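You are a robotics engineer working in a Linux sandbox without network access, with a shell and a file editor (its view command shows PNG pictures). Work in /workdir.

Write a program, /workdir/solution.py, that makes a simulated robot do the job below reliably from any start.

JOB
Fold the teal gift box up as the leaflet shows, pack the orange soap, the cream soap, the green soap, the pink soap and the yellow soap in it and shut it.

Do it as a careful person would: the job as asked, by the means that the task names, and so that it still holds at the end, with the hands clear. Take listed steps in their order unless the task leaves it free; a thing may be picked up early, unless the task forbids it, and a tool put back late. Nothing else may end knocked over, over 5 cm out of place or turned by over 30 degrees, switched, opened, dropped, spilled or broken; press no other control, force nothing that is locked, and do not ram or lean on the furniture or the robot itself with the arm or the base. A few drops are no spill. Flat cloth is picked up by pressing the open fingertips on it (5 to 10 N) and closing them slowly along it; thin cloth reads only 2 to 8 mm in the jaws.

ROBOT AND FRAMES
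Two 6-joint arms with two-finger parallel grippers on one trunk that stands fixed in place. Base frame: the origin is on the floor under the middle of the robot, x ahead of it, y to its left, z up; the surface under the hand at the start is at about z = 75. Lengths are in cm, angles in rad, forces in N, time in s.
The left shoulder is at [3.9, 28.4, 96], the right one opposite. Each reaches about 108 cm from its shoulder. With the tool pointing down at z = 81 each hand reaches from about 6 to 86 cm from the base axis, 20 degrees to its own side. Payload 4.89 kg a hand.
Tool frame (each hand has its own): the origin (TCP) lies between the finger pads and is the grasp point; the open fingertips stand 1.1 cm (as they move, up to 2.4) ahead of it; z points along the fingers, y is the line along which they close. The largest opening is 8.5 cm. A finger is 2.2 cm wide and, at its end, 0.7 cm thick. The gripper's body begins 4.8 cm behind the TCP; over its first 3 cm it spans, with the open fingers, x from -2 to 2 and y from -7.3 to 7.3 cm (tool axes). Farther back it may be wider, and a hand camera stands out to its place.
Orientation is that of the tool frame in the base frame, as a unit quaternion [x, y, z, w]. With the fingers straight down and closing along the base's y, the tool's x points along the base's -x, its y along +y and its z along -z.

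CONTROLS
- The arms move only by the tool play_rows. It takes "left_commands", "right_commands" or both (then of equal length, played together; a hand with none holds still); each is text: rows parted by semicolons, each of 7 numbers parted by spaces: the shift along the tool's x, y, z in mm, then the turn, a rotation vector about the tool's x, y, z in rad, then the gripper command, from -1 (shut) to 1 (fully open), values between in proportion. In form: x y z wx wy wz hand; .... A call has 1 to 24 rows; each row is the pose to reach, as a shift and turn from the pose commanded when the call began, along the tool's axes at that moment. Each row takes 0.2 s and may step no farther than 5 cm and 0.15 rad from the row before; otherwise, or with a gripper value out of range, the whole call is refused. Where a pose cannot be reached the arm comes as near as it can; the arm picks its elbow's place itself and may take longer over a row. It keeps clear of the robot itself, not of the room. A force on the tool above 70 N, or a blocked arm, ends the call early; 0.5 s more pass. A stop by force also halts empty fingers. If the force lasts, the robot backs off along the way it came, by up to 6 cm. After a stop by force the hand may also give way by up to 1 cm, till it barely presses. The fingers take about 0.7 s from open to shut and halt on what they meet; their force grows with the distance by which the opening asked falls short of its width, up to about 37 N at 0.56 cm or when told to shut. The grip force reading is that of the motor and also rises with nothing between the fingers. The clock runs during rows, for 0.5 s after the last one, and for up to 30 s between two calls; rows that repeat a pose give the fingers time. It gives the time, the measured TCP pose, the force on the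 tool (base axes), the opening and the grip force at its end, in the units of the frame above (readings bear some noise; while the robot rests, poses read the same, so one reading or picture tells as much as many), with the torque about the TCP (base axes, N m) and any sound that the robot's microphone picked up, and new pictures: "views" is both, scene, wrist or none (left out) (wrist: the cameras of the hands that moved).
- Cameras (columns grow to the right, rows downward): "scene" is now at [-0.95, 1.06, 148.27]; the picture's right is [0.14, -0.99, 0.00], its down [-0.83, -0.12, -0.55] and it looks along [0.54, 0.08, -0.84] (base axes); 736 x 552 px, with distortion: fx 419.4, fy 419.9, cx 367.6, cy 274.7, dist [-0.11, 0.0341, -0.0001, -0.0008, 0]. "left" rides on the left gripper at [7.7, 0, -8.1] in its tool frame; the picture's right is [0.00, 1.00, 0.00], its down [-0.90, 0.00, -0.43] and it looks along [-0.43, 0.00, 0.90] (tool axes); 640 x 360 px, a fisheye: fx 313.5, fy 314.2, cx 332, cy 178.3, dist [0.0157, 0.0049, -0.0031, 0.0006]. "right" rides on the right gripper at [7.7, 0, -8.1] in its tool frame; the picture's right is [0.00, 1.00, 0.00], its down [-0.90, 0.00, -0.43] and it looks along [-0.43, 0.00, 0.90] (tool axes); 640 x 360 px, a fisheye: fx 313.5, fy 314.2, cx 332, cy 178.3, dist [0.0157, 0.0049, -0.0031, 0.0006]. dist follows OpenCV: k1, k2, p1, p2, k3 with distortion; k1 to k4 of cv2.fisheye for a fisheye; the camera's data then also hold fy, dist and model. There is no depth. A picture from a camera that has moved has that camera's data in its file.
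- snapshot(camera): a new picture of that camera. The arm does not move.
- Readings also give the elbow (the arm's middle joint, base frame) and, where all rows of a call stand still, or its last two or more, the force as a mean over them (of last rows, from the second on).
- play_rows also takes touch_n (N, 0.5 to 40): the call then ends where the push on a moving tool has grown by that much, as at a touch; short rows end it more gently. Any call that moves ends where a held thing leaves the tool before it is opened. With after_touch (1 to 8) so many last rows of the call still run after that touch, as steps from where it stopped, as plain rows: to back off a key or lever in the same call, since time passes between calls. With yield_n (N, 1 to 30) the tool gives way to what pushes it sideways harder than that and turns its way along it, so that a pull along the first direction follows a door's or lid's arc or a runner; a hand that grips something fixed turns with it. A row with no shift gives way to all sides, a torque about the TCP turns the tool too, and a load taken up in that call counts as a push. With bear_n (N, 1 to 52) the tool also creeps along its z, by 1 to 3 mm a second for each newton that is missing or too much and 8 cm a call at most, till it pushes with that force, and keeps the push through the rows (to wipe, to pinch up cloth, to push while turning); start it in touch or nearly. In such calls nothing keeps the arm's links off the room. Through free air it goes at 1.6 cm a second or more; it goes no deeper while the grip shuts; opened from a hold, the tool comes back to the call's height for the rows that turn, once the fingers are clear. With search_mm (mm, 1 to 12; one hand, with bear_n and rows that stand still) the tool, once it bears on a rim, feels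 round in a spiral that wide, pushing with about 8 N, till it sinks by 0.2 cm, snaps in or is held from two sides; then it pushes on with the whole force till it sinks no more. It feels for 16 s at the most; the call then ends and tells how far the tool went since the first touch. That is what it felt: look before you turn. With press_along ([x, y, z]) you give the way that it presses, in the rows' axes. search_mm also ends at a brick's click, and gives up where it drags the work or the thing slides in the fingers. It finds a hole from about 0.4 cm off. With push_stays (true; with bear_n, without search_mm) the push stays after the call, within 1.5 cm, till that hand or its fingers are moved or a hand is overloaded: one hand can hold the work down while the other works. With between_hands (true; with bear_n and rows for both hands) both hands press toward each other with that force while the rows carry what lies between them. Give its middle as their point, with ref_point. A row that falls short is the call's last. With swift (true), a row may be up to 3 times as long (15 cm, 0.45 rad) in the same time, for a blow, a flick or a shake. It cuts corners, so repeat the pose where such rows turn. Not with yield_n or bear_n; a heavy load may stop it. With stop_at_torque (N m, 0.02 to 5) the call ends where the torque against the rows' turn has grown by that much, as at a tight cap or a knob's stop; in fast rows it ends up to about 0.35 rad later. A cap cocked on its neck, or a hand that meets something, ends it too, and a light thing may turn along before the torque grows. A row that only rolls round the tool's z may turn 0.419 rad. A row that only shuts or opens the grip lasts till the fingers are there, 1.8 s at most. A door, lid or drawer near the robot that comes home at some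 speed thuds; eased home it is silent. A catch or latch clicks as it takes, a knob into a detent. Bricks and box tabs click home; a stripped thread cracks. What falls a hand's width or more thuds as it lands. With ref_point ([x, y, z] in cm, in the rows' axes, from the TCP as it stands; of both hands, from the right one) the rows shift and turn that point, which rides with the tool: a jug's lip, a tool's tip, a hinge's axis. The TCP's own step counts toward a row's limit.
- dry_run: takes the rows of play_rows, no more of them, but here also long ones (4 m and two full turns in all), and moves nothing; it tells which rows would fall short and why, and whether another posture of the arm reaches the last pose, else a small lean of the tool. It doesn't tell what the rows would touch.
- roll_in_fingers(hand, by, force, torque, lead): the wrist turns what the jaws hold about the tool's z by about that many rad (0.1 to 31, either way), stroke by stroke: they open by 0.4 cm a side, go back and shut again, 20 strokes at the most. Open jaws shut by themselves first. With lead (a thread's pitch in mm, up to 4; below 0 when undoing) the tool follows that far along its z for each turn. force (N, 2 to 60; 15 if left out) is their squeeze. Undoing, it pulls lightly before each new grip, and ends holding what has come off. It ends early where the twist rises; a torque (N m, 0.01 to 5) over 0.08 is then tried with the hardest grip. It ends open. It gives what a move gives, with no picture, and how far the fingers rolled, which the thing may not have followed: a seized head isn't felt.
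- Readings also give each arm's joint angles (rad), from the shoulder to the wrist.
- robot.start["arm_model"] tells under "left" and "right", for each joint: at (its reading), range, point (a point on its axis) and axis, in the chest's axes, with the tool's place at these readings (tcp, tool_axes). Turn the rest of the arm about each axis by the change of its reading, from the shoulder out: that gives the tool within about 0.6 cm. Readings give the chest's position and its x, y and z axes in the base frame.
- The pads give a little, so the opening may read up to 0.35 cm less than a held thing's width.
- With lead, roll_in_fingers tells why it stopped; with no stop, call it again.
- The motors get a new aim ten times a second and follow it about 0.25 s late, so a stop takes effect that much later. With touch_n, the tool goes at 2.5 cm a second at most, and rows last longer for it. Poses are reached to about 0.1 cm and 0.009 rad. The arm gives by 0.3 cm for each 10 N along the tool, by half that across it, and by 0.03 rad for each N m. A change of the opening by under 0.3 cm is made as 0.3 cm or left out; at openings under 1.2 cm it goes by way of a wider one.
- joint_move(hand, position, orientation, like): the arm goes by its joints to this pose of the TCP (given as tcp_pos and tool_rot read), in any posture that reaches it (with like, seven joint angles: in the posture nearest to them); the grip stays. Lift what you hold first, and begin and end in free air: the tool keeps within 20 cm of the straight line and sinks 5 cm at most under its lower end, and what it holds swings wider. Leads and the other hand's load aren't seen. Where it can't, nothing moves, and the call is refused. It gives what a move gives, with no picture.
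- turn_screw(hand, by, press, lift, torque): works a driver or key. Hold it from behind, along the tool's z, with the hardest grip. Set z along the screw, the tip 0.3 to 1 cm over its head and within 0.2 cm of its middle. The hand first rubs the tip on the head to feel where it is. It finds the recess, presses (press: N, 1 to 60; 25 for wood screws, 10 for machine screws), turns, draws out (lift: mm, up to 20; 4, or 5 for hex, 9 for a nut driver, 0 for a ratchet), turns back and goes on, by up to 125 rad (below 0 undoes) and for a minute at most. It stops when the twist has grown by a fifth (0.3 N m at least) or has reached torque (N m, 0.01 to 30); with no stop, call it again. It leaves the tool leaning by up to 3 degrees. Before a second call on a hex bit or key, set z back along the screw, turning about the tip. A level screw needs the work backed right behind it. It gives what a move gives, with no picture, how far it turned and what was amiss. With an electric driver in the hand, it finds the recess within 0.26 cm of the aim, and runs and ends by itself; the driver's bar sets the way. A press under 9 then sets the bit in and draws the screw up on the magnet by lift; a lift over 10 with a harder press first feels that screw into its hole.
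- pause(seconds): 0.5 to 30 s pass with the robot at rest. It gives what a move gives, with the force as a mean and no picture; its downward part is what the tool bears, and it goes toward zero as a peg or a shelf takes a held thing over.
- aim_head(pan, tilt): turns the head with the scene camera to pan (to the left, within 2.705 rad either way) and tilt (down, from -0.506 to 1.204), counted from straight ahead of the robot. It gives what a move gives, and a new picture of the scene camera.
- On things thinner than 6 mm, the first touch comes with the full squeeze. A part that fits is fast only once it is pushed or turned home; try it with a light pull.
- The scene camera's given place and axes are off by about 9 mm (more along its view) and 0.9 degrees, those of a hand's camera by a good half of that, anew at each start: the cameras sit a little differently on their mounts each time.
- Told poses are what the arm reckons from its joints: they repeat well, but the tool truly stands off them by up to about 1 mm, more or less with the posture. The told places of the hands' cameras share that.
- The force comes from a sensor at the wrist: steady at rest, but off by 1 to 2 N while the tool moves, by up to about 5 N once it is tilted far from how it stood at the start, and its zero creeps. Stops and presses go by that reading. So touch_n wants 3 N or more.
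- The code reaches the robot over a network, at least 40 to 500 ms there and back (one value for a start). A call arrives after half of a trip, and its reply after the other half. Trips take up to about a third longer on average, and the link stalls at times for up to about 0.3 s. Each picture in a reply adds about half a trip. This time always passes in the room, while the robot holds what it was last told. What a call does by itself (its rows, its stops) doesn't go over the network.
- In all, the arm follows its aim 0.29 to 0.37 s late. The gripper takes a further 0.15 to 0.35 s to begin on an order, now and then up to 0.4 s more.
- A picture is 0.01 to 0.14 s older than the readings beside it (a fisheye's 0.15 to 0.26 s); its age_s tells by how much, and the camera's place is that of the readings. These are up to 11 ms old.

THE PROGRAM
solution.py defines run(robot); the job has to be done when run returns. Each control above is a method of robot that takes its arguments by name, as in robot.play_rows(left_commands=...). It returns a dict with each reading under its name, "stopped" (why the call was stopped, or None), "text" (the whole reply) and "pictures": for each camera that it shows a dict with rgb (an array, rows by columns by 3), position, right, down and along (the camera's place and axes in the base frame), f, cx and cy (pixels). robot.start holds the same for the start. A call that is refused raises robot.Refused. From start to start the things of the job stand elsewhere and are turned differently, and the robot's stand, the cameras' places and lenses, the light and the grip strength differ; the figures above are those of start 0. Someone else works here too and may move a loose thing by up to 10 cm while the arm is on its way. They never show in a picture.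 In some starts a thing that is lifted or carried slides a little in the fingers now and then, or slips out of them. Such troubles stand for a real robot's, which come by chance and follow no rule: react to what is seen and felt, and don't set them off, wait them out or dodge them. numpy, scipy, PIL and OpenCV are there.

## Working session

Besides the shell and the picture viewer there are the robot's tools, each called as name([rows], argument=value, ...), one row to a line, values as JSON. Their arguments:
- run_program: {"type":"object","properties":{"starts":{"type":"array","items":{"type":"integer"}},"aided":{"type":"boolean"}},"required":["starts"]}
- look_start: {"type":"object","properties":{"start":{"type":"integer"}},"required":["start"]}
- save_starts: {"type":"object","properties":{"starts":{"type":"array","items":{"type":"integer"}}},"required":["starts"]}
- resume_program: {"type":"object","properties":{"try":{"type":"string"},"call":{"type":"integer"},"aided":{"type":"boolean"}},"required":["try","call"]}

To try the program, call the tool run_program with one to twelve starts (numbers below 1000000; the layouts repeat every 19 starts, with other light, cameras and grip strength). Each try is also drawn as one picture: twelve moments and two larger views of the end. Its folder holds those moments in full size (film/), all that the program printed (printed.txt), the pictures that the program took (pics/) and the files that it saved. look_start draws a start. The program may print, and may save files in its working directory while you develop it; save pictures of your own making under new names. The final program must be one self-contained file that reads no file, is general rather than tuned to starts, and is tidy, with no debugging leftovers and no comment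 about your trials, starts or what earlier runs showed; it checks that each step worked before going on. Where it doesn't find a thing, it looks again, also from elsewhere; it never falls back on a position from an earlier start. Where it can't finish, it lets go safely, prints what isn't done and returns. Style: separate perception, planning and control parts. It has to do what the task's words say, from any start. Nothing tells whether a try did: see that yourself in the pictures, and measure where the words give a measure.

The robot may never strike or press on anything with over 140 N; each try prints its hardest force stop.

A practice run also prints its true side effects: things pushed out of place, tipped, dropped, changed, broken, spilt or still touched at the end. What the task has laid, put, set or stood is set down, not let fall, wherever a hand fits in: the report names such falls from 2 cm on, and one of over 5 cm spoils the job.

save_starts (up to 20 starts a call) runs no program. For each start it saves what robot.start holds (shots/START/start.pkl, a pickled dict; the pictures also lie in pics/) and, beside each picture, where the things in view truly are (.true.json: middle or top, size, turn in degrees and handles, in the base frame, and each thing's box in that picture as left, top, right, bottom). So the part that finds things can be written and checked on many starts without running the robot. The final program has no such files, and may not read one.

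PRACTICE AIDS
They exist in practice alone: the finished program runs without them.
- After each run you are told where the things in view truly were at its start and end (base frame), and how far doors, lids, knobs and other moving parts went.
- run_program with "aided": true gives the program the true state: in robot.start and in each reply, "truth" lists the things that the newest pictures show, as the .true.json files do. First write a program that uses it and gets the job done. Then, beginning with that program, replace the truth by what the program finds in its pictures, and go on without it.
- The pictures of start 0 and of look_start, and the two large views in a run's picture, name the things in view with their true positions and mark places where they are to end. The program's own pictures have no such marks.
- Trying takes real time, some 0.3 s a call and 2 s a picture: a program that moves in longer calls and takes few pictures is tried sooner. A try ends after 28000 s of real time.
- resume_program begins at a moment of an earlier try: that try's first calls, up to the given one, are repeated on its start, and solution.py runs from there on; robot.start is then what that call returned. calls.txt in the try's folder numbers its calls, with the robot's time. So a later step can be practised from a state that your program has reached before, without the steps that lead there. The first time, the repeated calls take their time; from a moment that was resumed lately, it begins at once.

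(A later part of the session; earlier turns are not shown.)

View /tmp/a.png

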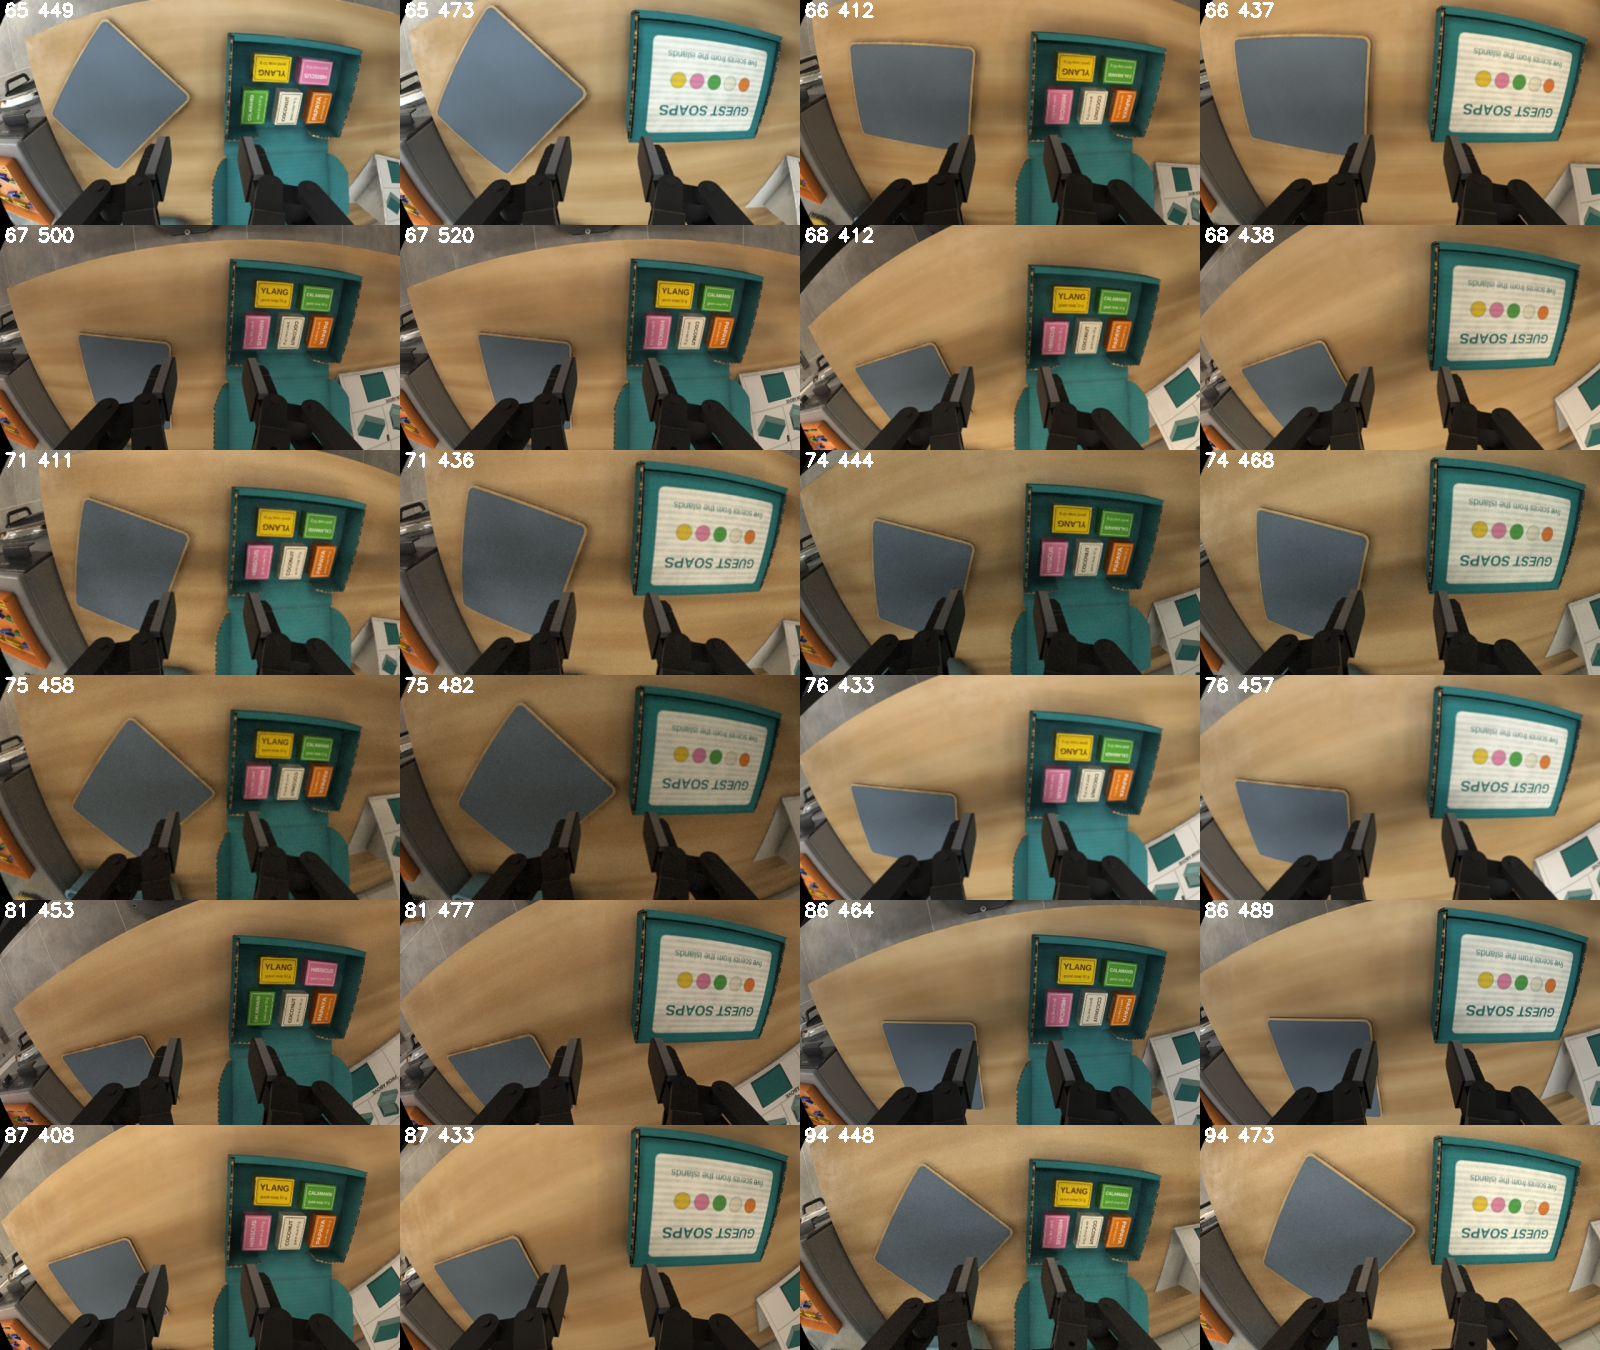

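```bash
cd /workdir/src; wc -l *; cat d_planning.py
```

```text
   162 a_model.py
   292 b_perception.py
   226 c_things.py
   502 d_planning.py
   147 e_control.py
   760 f_job.py
  2089 total


# ======================================================================================================
# Planning: paths of the hands, all in the box frame
# ======================================================================================================

FINGER_WIDTH, FINGER_THICKNESS = 2.2, 0.7
WALL = 4.85


def fingertip_lead(gap):
    """How far the fingertips stand ahead of the TCP."""
    return math.sqrt(5.75 ** 2 - (3.7 - (8.5 - gap) / 2) ** 2) - 3.34


def tip_pose(tip, x, z=-Z, gap=0.0):
    """The middle between the fingertips is at `tip`; x and z are the tool's axes."""
    z = unit(z)
    x = unit(x - np.dot(x, z) * z)
    return Pose(np.asarray(tip, float) - z * fingertip_lead(gap), np.column_stack([x, np.cross(z, x), z]), gap)


def pad_pose(tip, out, x, lean, gap):
    """The end of the pad on the side `out` is at `tip`, and the hand leans to that side."""
    pose = tip_pose(tip, x, -Z * cos(lean) - out * sin(lean), gap)
    return shifted(pose, -pose.R[:, 1] * np.sign(pose.R[:, 1] @ out) * gap / 2)


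def shifted(pose, by):
    return pose._replace(p=pose.p + by)


def resting(side, v=0.0, height=14.0):
    """Beside the box and above it, with the camera looking along it."""
    return tip_pose((side * 14, v, height), -V, gap=4.5)


def holding(u, v, away, lean, height):
    """Shut fingers over a point of the card, leaning away from the work."""
    away = unit(away)
    return tip_pose((u, v, height + FINGER_WIDTH / 2 * sin(lean)), away, -Z * cos(lean) - away * sin(lean))


class Hold(namedtuple('Hold', 'u v away lean push')):
    """Where shut fingers press the card on the table, and the sideways force that the work will put on them."""

    def pose(self, height=0.0):
        return holding(self.u, self.v, self.away, self.lean, height)


FLOOR_HOLDS = {s: Hold(s * 3, 0, s * U, 25, s * 5 * U) for s in HANDS}
FRONT_HOLD = Hold(-3, 3, 0.7 * V - U, 26, 6 * V)
BACK_HOLDS = {s: Hold(s * 1.5, 1.5, s * U - 0.2 * V, 24, -7 * V) for s in HANDS}
LID_HOLDS = {s: Hold(s * 3, 22, s * U, 20, 0 * U) for s in HANDS}
WING_HOLDS = {s: Hold(s * 3, 22, s * U, 20, s * 5 * U) for s in HANDS}
FLAP_HOLDS = {s: Hold(s * 3, 19, s * U - 0.8 * V, 26, -6 * V) for s in HANDS}
CORNER_HOLD = Hold(6, -3.5, U - 0.3 * V, 24, 0 * U)


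class Crease:
    """A crease of a panel that lies flat, worked with the outer pad of a half open hand."""

    def __init__(self, hinge, out, x, length):
        self.hinge, self.out, self.x, self.length = np.array([*hinge, HALF]), out, x, length

    def point(self, angle, radius):
        """On the panel's outer face."""
        along, outer = self.out * cos(angle) + Z * sin(angle), self.out * sin(angle) - Z * cos(angle)
        return self.hinge + along * radius + outer * HALF

    def at_edge(self, angle, away, height):
        return pad_pose(self.point(angle, self.length + away) + Z * (height + 0.07), self.out, self.x, 6, 4.5)

    def at_face(self, angle, radius=None):
        radius = radius or self.length - 0.9
        return pad_pose(self.point(angle, radius), self.out, self.x, np.interp(angle, [90, 150], [25, 0]), 3.2)

    def wedge(self, height=0.4, depth=0.7):
        """The pad slips under the lifted edge."""
        return [pad_pose(self.hinge + self.out * (self.length + away) + Z * (z - HALF), self.out, self.x, 25, 3.2)
                for away, z in ((1.2, 1.2), (0.6, height), (-depth, height))]

    def arc(self, start, end, radius=None):
        return [self.at_face(a, radius) for a in np.linspace(start, end, max(2, round(abs(end - start) / 10) + 1))]


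SIDES = {s: Crease((s * 10.65, 0), s * U, -V, 4.8) for s in HANDS}
WINGS = {s: Crease((s * 10.2, 22.3), s * U, -V, 3.85) for s in HANDS}
FLAPS = {s: Crease((s, 28.3), V, s * U, 3.9) for s in HANDS}
INNER_WALL = Crease((0, -13.25), -V, U, 4.9)
FRONT = Crease((0, -8.15), -V, U, 10.0)
BACKS = {s: Crease((s, 8.15), V, s * U, 24.05) for s in HANDS}


def at_ear(side, end, angle):
    """Shut fingers against the outer face of an ear that is turned in by the angle."""
    along = end * V * cos(angle) - side * U * sin(angle)
    outer = end * V * sin(angle) + side * U * cos(angle)
    tip = np.array([side * 10.65, end * 7.85, np.interp(angle, [0, 110], [0.7, 2.2])]) + 4.0 * along
    tip += outer * (HALF + FINGER_WIDTH / 2 * abs(outer[0]) + 0.75 * abs(outer[1]))
    return tip_pose(tip, side * U, -Z - side * U * np.interp(angle, [0, 90], [0.14, 0]))


def on_side_wall(side, height, gap):
    return tip_pose((side * 10.65, 0, height), -V, gap=gap)


def knuckle(v, z, lean):
    """The inner corner of the shut fingertips is at v, z in front of the box."""
    return shifted(pad_pose((0, v, z), -V, U, lean, 0.0), 0.72 * (-V * cos(lean) - Z * sin(lean)))


def raising_front():
    return [knuckle(-8.3 - 7.6 * cos(a), HALF + 7.6 * sin(a), 25) for a in np.linspace(20, 88, 10)]


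def rolling_front():
    """Push the inner wall over the ears, and open the hand astride the wall."""
    def over(angle, radius):
        return -8.0 + radius * sin(angle) - 0.3 * cos(angle), 5.0 + radius * cos(angle) + 0.3 * sin(angle)

    path = [knuckle(*over(a, np.interp(a, [0, 50], [2.9, 4.0])), np.interp(a, [0, 75], [25, 11]))
            for a in np.linspace(10, 75, 8)]
    path += [path[-1]] * 3
    for gap in np.linspace(0.6, 4.8, 8):
        path += [pad_pose((0, *over(75, 3.5)), V, U, -11, gap)] * 2
    return path + [path[-1]] * 3


def catching_front(angle):
    """Raise a front wall that stands at the angle with its inner wall bent already, with the hand astride both."""
    def outside(angle, radius, lean, gap):
        return pad_pose(FRONT.point(angle, radius), -V, U, lean, gap)

    path = [shifted(outside(angle - 6, 6.0, 36, 8.0), Z * z) for z in np.linspace(10, 0, 7)]
    path += [outside(a, 4.1, 36, 8.0) for a in np.linspace(min(angle + 8, 90), 90, 8)]
    return path + [outside(90, 4.1, 36, 4.5)] * 6 + [outside(90, 4.1, lean, 4.3) for lean in np.linspace(31, 11, 5)]


def drawing_down():
    """Astride the front wall, draw the inner wall down."""
    path = []
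    for a in (90, 105, 120, 135, 150):
        v, z = -7.5 + 3.3 * sin(a) - HALF * cos(a), 4.95 + 3.3 * cos(a) + HALF * sin(a)
        gap = v + 8.3 + np.interp(a, [90, 135, 180], [0.4, 0, -0.3])
        path += [pad_pose((0, v, z), V, U, -np.interp(a, [90, 150], [11, 0]), gap)] * 6
    return path


def astride_front(v, z, gap):
    return tip_pose((0, v, z), U, gap=gap)


def pinching_front():
    steps = ((-7.0, 1.4, 2.6), (-7.0, 0.6, 2.6), (-7.3, 0.6, 2.0), (-7.5, 0.7, 1.6), (-7.7, 0.9, 1.2),
             (-7.8, 1.1, 0.8), (-7.8, 1.1, 0.0))
    return [astride_front(*step) for step in steps for _ in range(6)]


def on_wall_top(height):
    return holding(-7.5, -7.6, -U, 20, height)


def behind(side, v, z, lean, deeper=0.0):
    """The side of the shut fingers faces the lid's outside, with their end at v, z."""
    along, across = -Z * cos(lean) - V * sin(lean), V * cos(lean) - Z * sin(lean)
    twist = 25 if side < 0 else 0
    tip = np.array([side * 3, v, z]) + across * (FINGER_WIDTH / 2 * cos(twist) + FINGER_THICKNESS * sin(twist))
    return tip_pose(tip + along * deeper, across * cos(twist) + side * U * sin(twist), along)


def behind_back(side, angle, radius, lean, deeper=0.0):
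    return behind(side, *BACKS[side].point(angle, radius)[1:], lean, deeper)


def tilting_lid(side, start, end):
    """Raise the back wall by the lid, and bend the lid forward till it points at the angle `end`."""
    low = [behind_back(side, a, np.interp(a, [45, 85], [20.2, 16]), 20,
                       np.interp(a, [3, 11, 45, 70], [0.2, 2.5, 2.5, 0])) for a in np.linspace(start, 85, 16)]
    return low + [behind(side, 8.15 + 10 * cos(a) + HALF * sin(a), 5 + 10 * sin(a) - HALF * cos(a),
                         np.interp(a, [90, 130], [20, 15])) for a in np.linspace(95, end, 4)]


def on_front_wall(side, v, z):
    """Half open fingers that stand on the front wall: they hold the tray and guide the flap."""
    return tip_pose((side * 3, v, z), -V, -Z * cos(8) + V * sin(8), 5.0)


BESIDE_LID = tip_pose((-16, 11, 24), -V, gap=4.5)


def at_corner(side, tilt, fold, away=0.0, higher=0.0):
    """One finger behind the lid, which points at the angle `tilt`, the other behind the wing, turned by `fold`."""
    gap, reach = 4.5, 2.7
    wall = min(90, 47 + (tilt - 55) * 0.85)
    hinge = np.array([0, 8.15 + WALL * cos(wall), HALF + WALL * sin(wall)])
    along, inner = V * cos(tilt) + Z * sin(tilt), Z * cos(tilt) - V * sin(tilt)
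    wing, wing_outer = side * U * cos(fold) + inner * sin(fold), side * U * sin(fold) - inner * cos(fold)
    on_wing = hinge + along * np.interp(tilt, [55, 90], [13.5, 12.5]) + side * U * 10.2 + wing * reach
    on_lid = on_wing - (inner * reach + along * np.interp(tilt, [90, 155], [0, 2.2])) * sin(fold)
    on_lid = on_lid - side * U * math.sqrt(gap ** 2 - np.sum((on_lid - on_wing) ** 2))
    y = unit(on_wing - on_lid)
    z = -Z - side * U * 0.2 - V * np.interp(tilt, [55, 85, 110], [0.62, 0.3, 0.1])
    z = unit(z - (z @ y) * y)
    x = np.cross(y, z) * np.sign(np.cross(y, z) @ (side * U + V))

    def foremost(finger, direction):
        return max((finger * y * (gap / 2 + t) + x * k * FINGER_WIDTH / 2) @ direction
                   for t in (0, FINGER_THICKNESS) for k in (-1, 1))

    tip = (on_lid + on_wing) / 2 + x * FINGER_WIDTH / 2
    tip = tip + inner * (inner @ (on_lid - tip) - HALF - away - foremost(-1, inner))
    if fold > 30:
        tip = tip + side * U * (wing_outer @ (on_wing - tip) + HALF + foremost(1, -wing_outer)) / max(sin(fold), 0.7)
    return tip_pose(tip + Z * higher, -x, z, gap)


# ======================================================================================================
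# Planning: taking and placing the soaps
# ======================================================================================================

# Where the soaps go in the box; the fingers always close along U there.
SPOTS = [Place(u, v, yaw, CARD) for u, v, yaw in (
    (-6.1, 3.4, -90), (0, 3.4, -90), (-3.9, -3.0, 0), (6.1, 3.4, -90), (3.9, -3.0, 0))]
TRAY_WALLS = [((s * 10.65, 0), (1.5, 16.3, 5)) for s in HANDS] + [((0, -7.8), (21.3, 2.0, 5))] + [
    ((s * 7.8, 7.85), (5.7, 1.0, 5)) for s in HANDS]


class Grip:
    """A way to take a soap from above.  `heading` is the tool's x in the soap's frame, `aside` a shift along it."""

    def __init__(self, soap, heading, aside=0.0):
        self.soap, self.heading, self.aside = soap, heading, aside
        self.width = soap.size[1 if heading % 180 == 0 else 0]
        self.depth = max(0.5, soap.size[2] - 2.4)

    def pose(self, higher=0.0, wider=0.0):
        x = turn(Z, self.heading) @ U
        pose = tip_pose(x * self.aside + Z * (self.depth + higher), x, gap=self.width + max(wider, 0))
        return self.soap.place.pose(pose)._replace(gap=self.width + wider)

    def holding(self, tip, x):
        return tip_pose(tip + Z * self.depth, x, gap=self.width)._replace(gap=self.width - 0.4)

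    def room(self, blocks):
        """How far the half open fingertips stay from the blocks, each a place and a size."""
        tips = [(self.aside + x, s * (self.width / 2 + y), self.depth)
                for x in (-1.1, 0, 1.1) for y in (0.8, 1.8) for s in (-1, 1)]
        tips = self.soap.place.points(np.array(tips) @ turn(Z, self.heading).T)
        return min((np.max(abs(place.local(tips)[:, :2]) - np.array(size[:2]) / 2, axis=1).min()
                    for place, size in blocks if place.z + size[2] > tips[0, 2] - 0.2), default=np.inf)


def ease(pose, arm, table):
    """How well the arm reaches a pose, and how clear the hand stays of the things on the table."""
    above = min(table.clearance(centre) - radius for centre, radius in arm.balls(*pose)[2:] if radius > 2)
    return min(arm.leeway(pose.p, pose.R), 1) + 0.3 * min(above, 1) - 0.001 * abs(arm.roll(pose.p, pose.R))


def choose_grip(soap, spots, blocks, arm, table, failed):
    """The grip with most room, unlike those that failed, and the first of the spots that suits it (or None)."""
    def merit(option):
        grip, _, cost = option
        pose = grip.pose(wider=1.6)
        again = sum(abs(other.pose().R[:, 1] @ pose.R[:, 1]) > 0.8 for other in failed)
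        return min(grip.room(blocks), 0.6) + ease(pose, arm, table) - cost - 0.8 * again

    fitting = [(Grip(soap, side - spot.yaw), spot, 0.05 * rank)
               for rank, spot in enumerate(spots) for side in (-90, 90)]
    others = [(Grip(soap, heading, aside), None, 0.1 * abs(aside))
              for heading in range(0, 360, 90) for aside in (0, -0.7, 0.7)]
    return max(fitting or others, key=merit)[:2]


def choose_landing(grip, homes, blocks, arm, table):
    """Where to set a soap down again; at a slant if it stood on a narrow face, so that it comes to lie flat."""
    def merit(pose):
        return min(9, *[np.linalg.norm((place.origin - pose.p)[:2]) for place, _ in blocks]) + ease(pose, arm, table)

    slant = turn(V if grip.heading % 180 else U, 42 * (grip.soap.size[2] > SOAP[2]))
    poses = [grip.holding(home, turn(Z, yaw) @ U) for home in homes for yaw in range(0, 360, 45)]
    return max((pose._replace(R=pose.R @ slant) for pose in poses), key=merit)


# ======================================================================================================
# Planning: where the box has to lie for each stage, and how it gets there
# ======================================================================================================

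# The poses that the hands take, the points that need the table under them, and poses that are taken together.
Stage = namedtuple('Stage', 'poses footing pairs', defaults=((),))

FOOTING = [(u, v, 0) for u in (-7, 7) for v in (-6, 6)]


def slide_stage(s):
    return Stage([(s, on_side_wall(s, 3.0, 2.0)), (s, on_side_wall(s, 11.0, 2.0))], FOOTING)


def side_stage(s):
    poses = [(s, pose) for pose in (resting(s), SIDES[s].at_edge(0, 0.9, 0), *SIDES[s].wedge())]
    return Stage(poses + [(-s, FLOOR_HOLDS[-s].pose())], [(s * 17, 0, 0), *FOOTING])


def ear_stage(s):
    poses = [(s, at_ear(s, end, angle)) for end in (-1, 1) for angle in (-40, 20, 60)]
    return Stage(poses + [(s, resting(s)), (-s, FLOOR_HOLDS[-s].pose())], FOOTING)


def wing_stage(s):
    poses = [(s, pose) for pose in (resting(s, 22), WINGS[s].at_edge(0, 0.9, 0), *WINGS[s].wedge())]
    return Stage(poses + [(-s, WING_HOLDS[-s].pose())], [(s * 16, 22, 0), *FOOTING])


def back_stage(s):
    lifting = tilting_lid(s, 8, 112)
    steadying = on_front_wall(-1, -7.9, 5) if s > 0 else CORNER_HOLD.pose()
    poses = [(s, pose) for pose in (FLAPS[s].at_edge(0, 0.9, 0), FLAPS[s].wedge()[0], BACKS[s].at_face(40, 22.8),
                                    behind(s, 31, 12, 20), *lifting[::6], LID_HOLDS[s].pose())]
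    poses += [(-s, pose) for pose in (BACK_HOLDS[-s].pose(), FLAP_HOLDS[-s].pose(), steadying, resting(-s, -2))]
    lid = [(u, v, 0) for u in (-14, 14) for v in (18, 26)] + [(3 * s, 34, 0)]
    return Stage(poses, lid + FOOTING, [{s: lifting[0], -s: steadying}])


FRONT_STAGE = Stage([(1, INNER_WALL.at_edge(0, 0.9, 0)), (1, FRONT.wedge()[0]), (1, knuckle(-20, 4, 25)),
                     (-1, FRONT_HOLD.pose()), (-1, on_wall_top(4))], [(-1, -20, 0), (1, -20, 0)],
                    [{1: knuckle(-20, 4, 25), -1: FRONT_HOLD.pose()}])
SHUT_STAGE = Stage([(1, at_corner(1, 55, 0, 5, 1)), (-1, at_corner(-1, 90, 0, 3, 5)), (-1, at_corner(-1, 90, 0)),
                    (-1, BESIDE_LID), *[(s, at_corner(s, 155, 95)) for s in HANDS],
                    (-1, on_front_wall(-1, -12, 6)), (-1, resting(-1, -4)),
                    (1, tip_pose((16, 18, 0), -V, gap=4.5)), (1, tip_pose((11, -3, 0), -V, gap=4.5))],
                   [(u, -12, 0) for u in (-11, 11)])


class Arm:
    """The reach of one arm and the room that it takes up."""

    def __init__(self, model, chest):
        point, axis = np.array(model['point']), np.array(model['axis'])
        normal, tool_z = axis[1], np.array(model['tool_axes'])[2]

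        def in_plane(v):
            return np.linalg.norm(v - normal * (v @ normal))

        wrist = point[6] + tool_z * ((point[5] - point[6]) @ tool_z)
        self.base = point[0] + chest
        self.upper, self.fore = in_plane(point[3] - point[1]), in_plane(point[4] - point[3])
        self.link, self.hand = in_plane(wrist - point[4]), np.linalg.norm(model['tcp'] - wrist)
        self.offset = (wrist - point[0]) @ normal * np.sign(np.cross(wrist - point[0], normal)[2])

    def joints(self, p, R):
        """The wrist's middle, the joint before it and the normal of the arm's plane."""
        wrist = p - self.hand * R[..., 2]
        dx, dy = np.moveaxis((wrist - self.base)[..., :2], -1, 0)
        azimuth = np.arctan2(dy, dx) - np.arcsin(np.clip(self.offset / np.hypot(dx, dy), -1, 1))
        normal = np.stack([-np.sin(azimuth), np.cos(azimuth), np.zeros_like(azimuth)], axis=-1)
        return wrist, wrist - self.link * unit(np.cross(R[..., 2], normal)), normal

    def roll(self, p, R):
        wrist, joint, _ = self.joints(p, R)
        return np.degrees(np.arctan2(*[np.sum((joint - wrist) * R[..., k], axis=-1) for k in (1, 0)]))

    def leeway(self, p, R):
        """How far a pose is within the arm's limits, roughly in cm."""
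        wrist, joint, _ = self.joints(p, R)
        stretch = np.sqrt(np.maximum(np.sum((joint - self.base) ** 2, axis=-1) - self.offset ** 2, 0))
        over_trunk = np.maximum(wrist[..., 2] - self.base[2] - 7, 0) / 2
        return np.min([self.upper + self.fore - 1 - stretch, (172 - abs(self.roll(p, R))) / 3,
                       np.linalg.norm((wrist - self.base)[..., :2], axis=-1) - 27 + over_trunk,
                       wrist[..., 0] - self.base[0] - 9.5 + over_trunk], axis=0)

    def within(self, pose):
        """The pose, moved toward the middle of the arm's reach if it lies outside."""
        radial = (pose.p - self.base) * (1, 1, 0)
        inward = unit(radial) * np.sign(52 - np.linalg.norm(radial))
        options = (shifted(pose, inward * k) for k in np.arange(0, 15, 0.5))
        return next((option for option in options if self.leeway(option.p, option.R) > -0.5), pose)

    def balls(self, p, R, gap):
        """Centres and radii of balls that cover the hand and the wrist."""
        wrist, joint, normal = self.joints(p, R)
        parts = [((0, s * y, z), radius) for s in (-1, 1)
                 for y, z, radius in ((gap / 2, 1.3, 1.2), (gap / 2 + 0.8, -2.0, 1.5), (gap / 4 + 3.2, -6.0, 2.2))]
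        parts += [((0, 0, -10), 4.5), ((7.7, 0, -9), 3.0), ((0, 0, -17), 5.0)]
        return [(p + R @ centre, radius) for centre, radius in parts] + [
            (wrist, 6.0), (joint, 6.0), (joint - self.offset * normal, 6.0)]

    def limbs(self, p, R):
        """Points along the upper arm and the forearm."""
        _, joint, normal = self.joints(p, R)
        aside = self.offset * normal
        span = joint - aside - self.base
        length = np.minimum(np.linalg.norm(span, axis=-1, keepdims=True), self.upper + self.fore)
        along = (self.upper ** 2 - self.fore ** 2 + length ** 2) / (2 * length)
        elbow = unit(span) * along + np.cross(unit(span), normal) * np.sqrt(np.maximum(self.upper ** 2 - along ** 2, 0))
        return [self.base + point for k in np.linspace(0, 1, 9)
                for point in (aside + elbow * k, elbow + (span - elbow) * k)]

    def whole(self, pose):
        """Balls that cover the whole arm."""
        return self.balls(*pose) + [(centre, 7.0) for centre in (self.base, *self.limbs(pose.p, pose.R))]


class Layout:
    """Chooses places on the table for the box, folded by the given angles, and ways to slide it there."""
    XS, YS, YAWS = np.arange(24, 66, 1.5), np.arange(-15, 52, 1.5), np.arange(-180, 180, 5.0)
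    AMPLE, ENOUGH = 3.0, 1.5

    def __init__(self, table, arms, angles):
        self.table, self.arms, self.angles = table, arms, angles
        self.outer = COARSE_RIM.cut | (COARSE_RIM.owner == 0)
        self.nodes = np.stack(np.meshgrid(self.XS, self.YS, self.YAWS, indexing='ij'), axis=-1).reshape(-1, 3)

    def frames(self, nodes):
        R = Rotation.from_rotvec(np.radians(nodes[:, 2:]) * Z).as_matrix()
        return np.column_stack([nodes[:, :2], np.full(len(nodes), self.table.z)]), R

    def spread(self, nodes, points):
        origin, R = self.frames(nodes)
        return origin[:, None] + np.asarray(points, float) @ R.transpose(0, 2, 1)

    def card_margin(self, nodes):
        return self.table.clearance(self.spread(nodes, COARSE_RIM.folded(self.angles)[0][self.outer])).min(axis=1)

    def margin(self, nodes, stage):
        """The least room, in cm, that each of these places leaves for the stage."""
        origin, R = self.frames(nodes)
        footing = self.spread(nodes, stage.footing)
        margins = [self.card_margin(nodes) + 0.5, self.table.support(footing).min(axis=1),
                   self.table.clearance(footing).min(axis=1) + 1.0]
        for side, pose in stage.poses:
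            p, tool = origin + R @ pose.p, R @ pose.R
            margins.append(self.arms[side].leeway(p, tool))
            margins += [self.table.clearance(c) - radius for c, radius in self.arms[side].balls(p, tool, pose.gap)]
        for pair in stage.pairs:
            poses = {s: (origin + R @ pose.p, R @ pose.R) for s, pose in pair.items()}
            margins += [np.linalg.norm(a - b, axis=1) - 13 for s in HANDS
                        for a in self.arms[s].limbs(*poses[s]) for b in self.arms[-s].joints(*poses[-s])[:2]]
        return np.min(margins, axis=0)

    def square(self):
        """The places at which the box faces the robot, more or less."""
        return self.nodes[abs(wrap(self.nodes[:, 2] + 90)) <= 20]

    def margin_at(self, place, stage):
        return self.margin(np.array([[place.x, place.y, place.yaw]]), stage)[0]

    def best_place(self, stages, now):
        """The place for the first of the stages, with an eye on the later ones; `now` if that will do."""
        nodes = self.square()
        margin = self.margin(nodes, stages[0])
        if self.margin_at(now, stages[0]) >= min(self.ENOUGH, margin.max() - 0.7) and abs(wrap(now.yaw + 90)) < 23:
            return now
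        fair = margin >= min(self.ENOUGH + 0.7, margin.max())
        nodes, margin = nodes[fair], margin[fair]
        merit = np.minimum(margin, self.AMPLE) - 0.03 * abs(nodes[:, 2] + 90)
        merit -= 0.02 * np.hypot(nodes[:, 0] - now.x, nodes[:, 1] - now.y)
        still = np.ones(len(nodes), bool)
        for stage in stages[1:]:
            still &= self.margin(nodes, stage) > self.ENOUGH + 0.3
            merit += 0.7 * still
        return Place(*nodes[np.argmax(merit)], now.z)

    def first_fold(self, now):
        """The side to fold first, and the nearest place for that which needs no turn of the flat blank."""
        shifts = np.array([(x, y, 0) for x in range(-14, 15) for y in range(-14, 15)], float)
        nodes, way = shifts + (now.x, now.y, now.yaw), np.linalg.norm(shifts, axis=1)
        passable = self.card_margin(nodes - shifts / 2) >= min(0.5, self.card_margin(nodes[way == 0])[0])
        merits = {s: np.minimum(self.margin(nodes, side_stage(s)), 1.0 + (way > 0)) - 0.06 * way - 1.4 * (way > 0)
                  - 100 * ~passable for s in HANDS}
        side = max(HANDS, key=lambda s: merits[s].max() + 0.01 * s)
        return side, Place(*nodes[np.argmax(merits[side])], now.z)

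    def carrier(self, sides, start, goal):
        """Of the side walls that stand, the one at which a hand has most room to slide the box."""
        return max(sides, key=lambda s: min(self.margin_at(start, slide_stage(s)), self.margin_at(goal, slide_stage(s)),
                                            self.AMPLE) + 0.1 * s)

    def way(self, start, goal, side):
        """Places through which the box, gripped by a side wall, can slide from start to goal."""
        shape = (len(self.XS), len(self.YS), len(self.YAWS))
        room = self.margin(self.nodes, slide_stage(side))
        toll = 1 + 4 * np.maximum(self.AMPLE - room, 0) ** 2 + 300 * np.maximum(0.5 - room, 0)
        index = np.arange(len(self.nodes)).reshape(shape)
        rows, columns, costs = [], [], []
        for step in np.array(list(np.ndindex(3, 3, 3)))[14:] - 1:
            other = np.roll(index, -step, axis=(0, 1, 2)).ravel()
            near = np.hypot(*(self.nodes[other, :2] - self.nodes[:, :2]).T) < 3
            rows.append(index.ravel()[near])
            columns.append(other[near])
            costs.append(np.linalg.norm(step) * (toll + toll[other])[near])
        graph = sparse.csr_matrix((np.concatenate(costs), (np.concatenate(rows), np.concatenate(columns))),
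                                  shape=(index.size, index.size))
        first, last = (np.argmin(np.hypot(*(self.nodes[:, :2] - (p.x, p.y)).T) + abs(wrap(self.nodes[:, 2] - p.yaw)))
                       for p in (start, goal))
        _, previous = dijkstra(graph, directed=False, indices=last, return_predecessors=True)
        chain = [first]
        while chain[-1] != last:
            chain.append(previous[chain[-1]])
        path = np.vstack([(start.x, start.y, start.yaw), self.nodes[chain[1:-1]], (goal.x, goal.y, goal.yaw)])
        path[:, 2] = np.degrees(np.unwrap(np.radians(path[:, 2])))
        path[1:-1] = (path[:-2] + path[1:-1] + path[2:]) / 3
        return [Place(*node, start.z) for node in path]
```

```bash
cd /workdir/src; cat e_control.py
```

```text
# ======================================================================================================
# Control
# ======================================================================================================

class Stopped(Failure):
    """A move was ended by a touch, by a force, or by the loss of what the hand held."""


class OutOfReach(Failure):
    """A move ended short of its goal."""


class Hands:
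    """Moves the two hands along poses in the base frame.  A side is -1 (left) or 1 (right)."""
    ROWS = 24

    def __init__(self, robot):
        self.robot, self.reply, self.heard, self.loaded = robot, robot.start, '', False
        chest = np.array(robot.start['chest position'])
        self.arms = {s: Arm(robot.start['arm_model'][name], chest) for s, name in HANDS.items()}
        self.aim = {s: self.measured(s) for s in HANDS}
        self.zero = {s: np.zeros(3) for s in HANDS}

    def reading(self, side, name):
        return np.array(self.reply[f'{HANDS[side]}_{name}'], float)

    def measured(self, side):
        return Pose(self.reading(side, 'tcp_pos'), Rotation.from_quat(self.reading(side, 'tool_rot')).as_matrix(),
                    min(8.5, float(self.reading(side, 'opening'))))

    def force(self, side):
        return self.reading(side, 'ft_force') - self.zero[side]

    def astray(self, side):
        """How far the hand is from where it was sent, in cm; a turn counts as 10 cm for each rad."""
        now, aim = self.measured(side), self.aim[side]
        return max(np.linalg.norm(now.p - aim.p), 10 * Rotation.from_matrix(now.R.T @ aim.R).magnitude())

    def tare(self, side):
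        """In free air: take the force as zero, and the hand to be where it reads."""
        self.zero[side] = self.reading(side, 'ft_force')
        if self.astray(side) > 0.15:
            self.resync(side)

    def resync(self, *sides):
        self.aim.update({s: self.measured(s)._replace(gap=self.aim[s].gap) for s in sides})

    def take(self, reply):
        self.reply = reply
        self.heard += str(reply.get('heard') or '')

    def wait(self, seconds):
        self.take(self.robot.pause(seconds=seconds))

    def rows(self, side, poses):
        p, R, _ = self.aim[side]
        return ';'.join('%.2f %.2f %.2f %.5f %.5f %.5f %.4f' % (
            *((pose.p - p) @ R * 10), *Rotation.from_matrix(R.T @ pose.R).as_rotvec(),
            np.clip(pose.gap / 4.25 - 1, -1, 1)) for pose in poses)

    @contextmanager
    def carrying(self):
        """Meanwhile it is a mishap when a thing leaves the fingers."""
        self.loaded = True
        try:
            yield
        finally:
            self.loaded = False

    def play(self, paths, touch=None):
        """Play paths of equal length, one row a pose.  Gives what is left of them where card slid out of a hand."""
        options = {'touch_n': touch} if touch else {}
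        length = len(next(iter(paths.values())))
        for first in range(0, length, self.ROWS):
            parts = {s: path[first:first + self.ROWS] for s, path in paths.items()}
            commands = {HANDS[s] + '_commands': self.rows(s, part) for s, part in parts.items()}
            try:
                self.take(self.robot.play_rows(**commands, **options))
            except self.robot.Refused as refusal:
                raise Failure(f'a move was refused: {refusal}') from refusal
            self.aim.update({s: part[-1] for s, part in parts.items()})
            if stop := self.reply['stopped']:
                meant = {s: paths.get(s, [self.aim[s]] * length) for s in HANDS}
                self.resync(*HANDS)
                row = re.search(r'row (\d+).*left the tool', stop)
                if self.loaded or not row:
                    raise Stopped(stop)
                return {s: path[min(first + int(row[1]), length) - 1:] for s, path in meant.items()}
            if any('out of reach' in key for key in self.reply) and max(map(self.astray, paths)) > 0.4:
                self.resync(*paths)
                raise OutOfReach('a pose is out of reach')
        return {}

    def in_rows(self, waypoints, step):
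        """Straight paths from waypoint to waypoint, with both hands in step if both have waypoints."""
        paths = {s: [self.aim[s]] for s in waypoints}
        for goals in zip(*waypoints.values()):
            legs = [(path[-1], goal) for path, goal in zip(paths.values(), goals)]
            turns = [Rotation.from_matrix(a.R.T @ b.R).as_rotvec() for a, b in legs]
            count = math.ceil(max(1, *[np.linalg.norm(b.p - a.p) / step for a, b in legs],
                                  *[np.linalg.norm(w) / 0.14 for w in turns]))
            for path, (a, b), w in zip(paths.values(), legs, turns):
                path += [Pose(a.p + (b.p - a.p) * k, a.R @ Rotation.from_rotvec(w * k).as_matrix(), b.gap)
                         for k in np.arange(1, count + 1) / count]
        return {s: path[1:] for s, path in paths.items()}

    def follow(self, waypoints, step=4.0, touch=None):
        """Go through the waypoints; a call that ends early as card slides through the fingers is taken up again."""
        for _ in range(8):
            if not (waypoints := self.play(self.in_rows(waypoints, step), touch)):
                return
        raise Stopped('the card keeps catching in the fingers')

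    def go(self, side, poses, step=4.0, touch=None):
        self.follow({side: poses}, step, touch)

    def touches(self, side, poses, force, step=0.5):
        """Go on till something is touched; False if nothing was."""
        try:
            self.go(side, poses, step, force)
        except Stopped:
            return True
        return False

    def travel(self, side, goal, height):
        """Rise to the height, cross over while turning the way that the wrist allows, and come down.

        The hand ends as near to the goal as the arm reaches.
        """
        start, arm = self.aim[side], self.arms[side]
        goal = arm.within(goal)
        over = [shifted(pose, Z * max(0.0, height - pose.p[2])) for pose in (start, goal)]
        roll = arm.roll(goal.p, goal.R) - arm.roll(start.p, start.R)
        if abs(roll) > 120:
            over.insert(1, Pose((over[0].p + over[1].p) / 2, start.R @ turn(Z, -roll / 2), goal.gap))
        for _ in range(2):
            with suppress(OutOfReach):
                return self.go(side, [arm.within(pose) for pose in over] + [goal])
            over = over[-1:]

    def rise(self, side, height):
        self.travel(side, shifted(self.aim[side], Z * max(0.0, height - self.aim[side].p[2])), 0)

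    def balls(self):
        return [ball for s, arm in self.arms.items() for ball in arm.whole(self.measured(s))]
```

```bash
cd /workdir/src; sed -n 1,330p f_job.py
```

```text
# ======================================================================================================
# The job
# ======================================================================================================

class Bench:
    """Skills for working on the box with two hands; poses are in the box frame."""
    STIFFNESS = 22.0

    def __init__(self, robot):
        self.hands, self.eyes = Hands(robot), Eyes(robot)
        self.table, self.soaps, self.homes = None, {}, []
        self.held = {}
        self.scans = ()

    def go(self, side, poses, step=4.0, touch=None):
        self.hands.go(side, [self.eyes.place.pose(pose) for pose in poses], step, touch)

    def travel(self, side, pose, height=14.0):
        self.held.pop(side, None)
        self.hands.travel(side, self.eyes.place.pose(pose), self.eyes.place.z + height)

    def pose(self, side):
        p, R, gap = self.hands.aim[side]
        return Pose(self.eyes.place.local(p), self.eyes.place.R.T @ R, gap)

    def force(self, side):
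        return self.hands.force(side) @ self.eyes.place.R

    def angle(self, name):
        return self.eyes.angles[name]

    def assume(self, **angles):
        self.eyes.angles = {**self.eyes.angles, **{name.replace('_', ' '): a for name, a in angles.items()}}

    def unsettle(self, *scans):
        """Name the creases that are about to be worked, each with the range of angles that it may end in."""
        self.scans = scans

    def look(self, *sides, reach=1.0):
        """Update the box's place and the angles of the unsettled creases by the cameras of these hands."""
        self.eyes.look([HANDS[side] for side in sides], *self.scans, reach=reach)
        self.scans = ()

    # ---- getting to know the place ----

    def park(self, side):
        """Draw back from under whatever may hang over the table, rise, and wait out of the head camera's way."""
        aim, pose = self.hands.aim[side], tip_pose((48, -side * 48, TABLE_HEIGHT + 36), -U, gap=4.5)
        if aim.p[0] > pose.p[0] + 4:
            self.hands.travel(side, shifted(aim, U * (pose.p[0] - aim.p[0])), TABLE_HEIGHT + 22)
        self.hands.travel(side, pose, pose.p[2])

    def feel_table(self):
        """The table's height, from a touch on the middle of the blank."""
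        self.travel(-1, tip_pose((0, 4, 3), self.eyes.place.R.T @ -U), 30)
        if not self.hands.touches(-1, [self.eyes.place.pose(tip_pose((0, 4, -3), self.eyes.place.R.T @ -U))], 5):
            raise Failure('no table felt under the box')
        place = self.eyes.place
        self.eyes.place = Place(place.x, place.y, place.yaw, self.hands.aim[-1].p[2] - fingertip_lead(0) - CARD)

    def blank_views(self, side):
        middle, views = self.eyes.place.points((0, 4, 0)), []
        stations = ((-V * side, 7, 29), (-U, 8, 29), (-U, 8, 15), (V * side, 0, 15))
        for x, back, height in stations[::side]:
            pose = tip_pose(middle + x * back + Z * height, x, gap=8.0)
            self.hands.travel(side, pose, self.eyes.place.z + (30 if side > 0 and not views else 0))
            views.append(self.eyes.view(HANDS[side]))
        self.park(side)
        return views

    def survey(self):
        for side in HANDS:
            self.park(side)
        self.eyes.find_blank()
        self.feel_table()
        views = self.blank_views(-1) + self.blank_views(1) + [self.eyes.view('scene')]
        if not self.eyes.calibrate(views):
            raise Failure('the cameras do not agree on the box')
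        self.soaps = find_soaps(views[-1], self.eyes.place.z + BOARD_HEIGHT)
        if not self.soaps:
            raise Failure('no soap in sight')
        self.homes = [soap.place.origin for soap in self.soaps.values()]
        self.table = Table(views[-1], self.eyes.place, self.soaps.values(), self.hands.balls())

    # ---- moving the box ----

    @property
    def layout(self):
        return Layout(self.table, self.hands.arms, self.eyes.angles)

    def drag(self, goal):
        """Press on the flat blank and draw it along."""
        away = self.eyes.place.R.T @ -U
        self.travel(-1, holding(0, 5, away, 0, 14), 24)
        self.go(-1, [holding(0, 5, away, 0, 1.2)] * 2)
        self.press(-1, holding(0, 5, away, 0, CARD - 1.1), None)
        shift = goal.origin - self.eyes.place.origin
        self.hands.go(-1, [shifted(self.hands.aim[-1], shift * 1.05 + unit(shift) * 0.5)] * 2, 0.6)
        self.eyes.place = goal
        self.hands.go(-1, [shifted(self.hands.aim[-1], Z * 2.5)], 0.6)
        self.travel(-1, tip_pose((0, 0, 18), away, gap=6.0))
        self.look(-1, reach=3.0)

    def make_room(self, *stages):
        """Slide the box, if need be, to where the hands have room for the first of the stages."""
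        for _ in range(3):
            goal = self.layout.best_place(stages, self.eyes.place)
            if self.eyes.place.apart(goal) < 0.3:
                return
            walls = [s for s in HANDS if self.angle(HANDS[s] + ' side') > 60]
            self.slide(self.layout.carrier(walls, self.eyes.place, goal), goal)

    def slide(self, side, goal):
        """Grip a side wall and move the box by it."""
        self.clear_hand(-side, self.eyes.place, goal)
        self.travel(side, on_side_wall(side, 11, 4.0))
        self.look(side)
        way = self.layout.way(self.eyes.place, goal, side)
        grip = on_side_wall(side, 2.0, 0.0)
        self.go(side, [grip._replace(gap=4.0)], 1.5)
        self.go(side, [grip])
        if self.hands.measured(side).gap < 0.08:
            raise Failure('missed the side wall')
        with self.hands.carrying():
            self.hands.go(side, [place.pose(grip) for place in way[1:] + way[-1:]], 1.5)
        self.eyes.place = goal
        self.go(side, [grip._replace(gap=2.5)])
        self.travel(side, on_side_wall(side, 13, 2.5))
        self.look(side, reach=2.0)

    def clear_hand(self, side, *places):
        """Let go and wait on the hand's own side, clear of the box at each of these places."""
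        self.held.pop(side, None)
        y, z = -side * (max(-side * place.y for place in places) + 29), self.eyes.place.z
        self.hands.travel(side, tip_pose((40, np.clip(y, -32, 54), z + 28), -U, gap=4.5), z + 24)

    # ---- working the card ----

    def hold(self, side, hold):
        """Press the card on the table with shut fingers, and take up the arm's sideways give."""
        if self.held.get(side) is hold:
            return
        self.travel(side, hold.pose(12))
        self.go(side, [hold.pose(1.2)] * 2)
        self.press(side, hold.pose(CARD - 1.4), hold.push)
        self.held[side] = hold

    def press(self, side, pose, push):
        self.hands.tare(side)
        self.go(side, [pose], 0.4)
        for _ in range(2):
            error = self.force(side) - Z * 33
            error[:2] = 0 if push is None else error[:2] - push[:2]
            error[2] *= abs(error[2]) > 5
            if np.linalg.norm(error) < 2.5:
                break
            pose = shifted(pose, np.clip(error / self.STIFFNESS, -0.6, 0.6))
            self.go(side, [pose] * 2)
        if self.force(side)[2] < 15:
            raise Failure('the holding hand does not press')

    def lift_edge(self, side, crease, force=15, end=46):
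        """Push the pad against the cut edge of a flat panel and swing it up, so that it stays ajar."""
        self.travel(side, crease.at_edge(0, 0.9, 9), 9)
        self.go(side, [crease.at_edge(0, 0.9, 1)] + [crease.at_edge(0, 0.9, 0.4)] * 2)
        self.hands.tare(side)
        self.go(side, [crease.at_edge(0, 0.9, -0.15)] * 2, 0.3)
        level = -0.15 + np.clip((self.force(side)[2] - 3) / 25, -0.12, 0.4)
        depth = force / self.STIFFNESS
        self.go(side, [crease.at_edge(0, away, level) for away in (0.9, 0, -depth, -depth)], 0.3)
        for _ in range(3):
            push = self.force(side) @ crease.out
            if abs(push - force - 1) < 3 or depth > 1.8:
                break
            depth += np.clip((force - push) / 20, -0.3, 0.5)
            self.go(side, [crease.at_edge(0, -depth, level)] * 2)
        step = math.degrees(0.3 / crease.length)
        swing = (*np.arange(step, end, step), *np.linspace(end, end / 2, 4))
        self.go(side, [crease.at_edge(a, -depth, level) for a in swing] + [crease.at_edge(end / 2, 1.2, level)])

    def fold(self, side, scans, crease, rest, over, dwell, least):
        """Fold a panel beyond where it is to stay, as the card springs back, till it stays at `least`."""
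        name = scans[0][0]
        for _ in range(3):
            if self.angle(name) >= least:
                return
            self.unsettle(*scans)
            if self.angle(name) < 14:
                self.lift_edge(side, crease)
            else:
                self.travel(side, shifted(crease.wedge()[0], Z * 7), 9)
            self.go(side, crease.wedge(), 0.7)
            self.go(side, crease.arc(20, over), 1.0)
            self.hands.wait(dwell)
            self.go(side, crease.arc(over, min(70, least - 5)))
            self.travel(side, rest)
            self.look(side)
            if self.angle(name) > 25:
                over = min(165, over + 1.2 * (least + 4 - self.angle(name)))
        if self.angle(name) < least - 8:
            raise Failure(f'the {name} does not stay folded')

    def stand_on_wall(self, side):
        self.go(side, [on_front_wall(side, -7.9, 5.8)] * 2, 1.5)
        self.hands.tare(side)
        self.go(side, [on_front_wall(side, -7.9, 4.85)] * 2, 0.4)
        if self.force(side)[2] < 2:
            self.go(side, [on_front_wall(side, -7.9, 4.6)] * 2)
        if self.force(side)[2] < 2:
            raise Failure('the front wall is not felt')

    # ---- after a mishap ----

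    def withdraw(self):
        """Let go of the card and lift the hands off it, the holding hand last; one may have to wait for the other."""
        order = sorted(HANDS, key=lambda s: s in self.held)
        for rank, side in enumerate(order * 2):
            if rank < 2:
                with suppress(Failure):
                    aim = self.hands.aim[side]
                    aim = aim._replace(gap=aim.gap if side in self.held else max(aim.gap, 2.0))
                    self.hands.go(side, [aim] * 3 + [shifted(aim, -4 * aim.R[:, 2])], 1.0)
            with suppress(Failure):
                self.hands.rise(side, TABLE_HEIGHT + 28)
                if self.hands.aim[side].p[2] > TABLE_HEIGHT + 12:
                    self.park(side)
        self.held = {}

    def persist(self, step, *args):
        """Do a step; where it fails, step back, look at the box afresh and try again."""
        for tries_left in (2, 1, 0):
            try:
                if tries_left < 2 and self.table:
                    for side in HANDS:
                        self.travel(side, resting(side, -2, 24), 28)
                    self.look(-1, 1, reach=3.0)
                return step(*args)
            except Failure as failure:
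                self.withdraw()
                if not tries_left:
                    raise
                print('Trying again:', failure)


class Folder(Bench):
    """The leaflet's steps."""

    def hold_floor(self, side):
        """One hand holds the floor down; the other waits beside the box and looks."""
        self.travel(-side, resting(-side))
        self.hold(side, FLOOR_HOLDS[side])
        self.look(-side)

    def fold_sides(self):
        while flat := [s for s in HANDS if self.angle(HANDS[s] + ' side') < 70]:
            side = flat[0]
            if len(flat) == 1:
                self.make_room(side_stage(side), ear_stage(side), ear_stage(-side), FRONT_STAGE)
            else:
                side = self.shift_blank()
            self.fold_side(side)

    def shift_blank(self):
        """Bring the flat blank to where one of its sides can be folded; gives that side."""
        for _ in range(4):
            side, goal = self.layout.first_fold(self.eyes.place)
            if self.eyes.place.apart(goal) < 0.3:
                break
            self.drag(goal)
        return side

    def fold_side(self, side):
        name = HANDS[side]
        self.hold_floor(-side)
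        self.fold(side, [(name + ' side', 0, 115), (name + ' front ear', name + ' back ear', -44, -1)],
                  SIDES[side], resting(side), 154, 14, 80)

    def fold_ears(self):
        for side in sorted(HANDS, key=lambda s: s in self.held):
            ears = [(end, HANDS[side] + name, *rest) for end, name, *rest in (
                (-1, ' front ear', 155, 3, 71), (1, ' back ear', 157, 14, 86))]
            if any(self.angle(name) < least for _, name, _, _, least in ears):
                self.make_room(ear_stage(side), ear_stage(-side), FRONT_STAGE)
                self.hold_floor(-side)
                for ear in ears:
                    self.fold_ear(side, *ear)

    def fold_ear(self, side, end, name, over, dwell, least):
        for _ in range(3):
            if self.angle(name) >= least:
                return
            start = self.angle(name) - 32
            self.unsettle((name, -44, 125))
            self.travel(side, shifted(at_ear(side, end, start), Z * 7), 10)
            self.go(side, [at_ear(side, end, start)], 2.0)
            self.go(side, [at_ear(side, end, a) for a in np.arange(over, start, -11)[::-1]])
            self.hands.wait(dwell)
            self.go(side, [at_ear(side, end, a) for a in np.linspace(over, over - 80, 6)])
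            self.travel(side, tip_pose((side * 9, end * 7, 12), side * U, gap=4.5), 10)
            self.look(side)
            over, dwell = min(165, over + 3), min(20, dwell * 3)
        if self.angle(name) < least - 8:
            raise Failure(f'the {name} does not stay folded')

    def roll_front(self):
        """Raise the front wall, roll the inner wall over the ears and lock it in the floor."""
        self.make_room(FRONT_STAGE)
        rest = tip_pose((5, -11, 14), U, gap=4.5)
        self.travel(1, rest)
        self.hold(-1, FRONT_HOLD)
        self.look(1)
        if self.angle('wall top') + self.angle('inner wall') > 62:
            path = catching_front(self.angle('front wall'))
            self.travel(1, path[0])
        else:
            path = rolling_front()
            self.raise_front()
        self.expect_loose_front()
        self.hands.heard = ''
        self.go(1, path)
        self.go(1, drawing_down())
        self.go(1, pinching_front())
        self.lock_front()
        self.travel(1, rest)
        self.travel(-1, resting(-1, -2))
        self.assume(front_wall=90.0, wall_top=83.0, inner_wall=97.0)
        self.unsettle(('front wall', 30, 100))
        self.look(1)
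```

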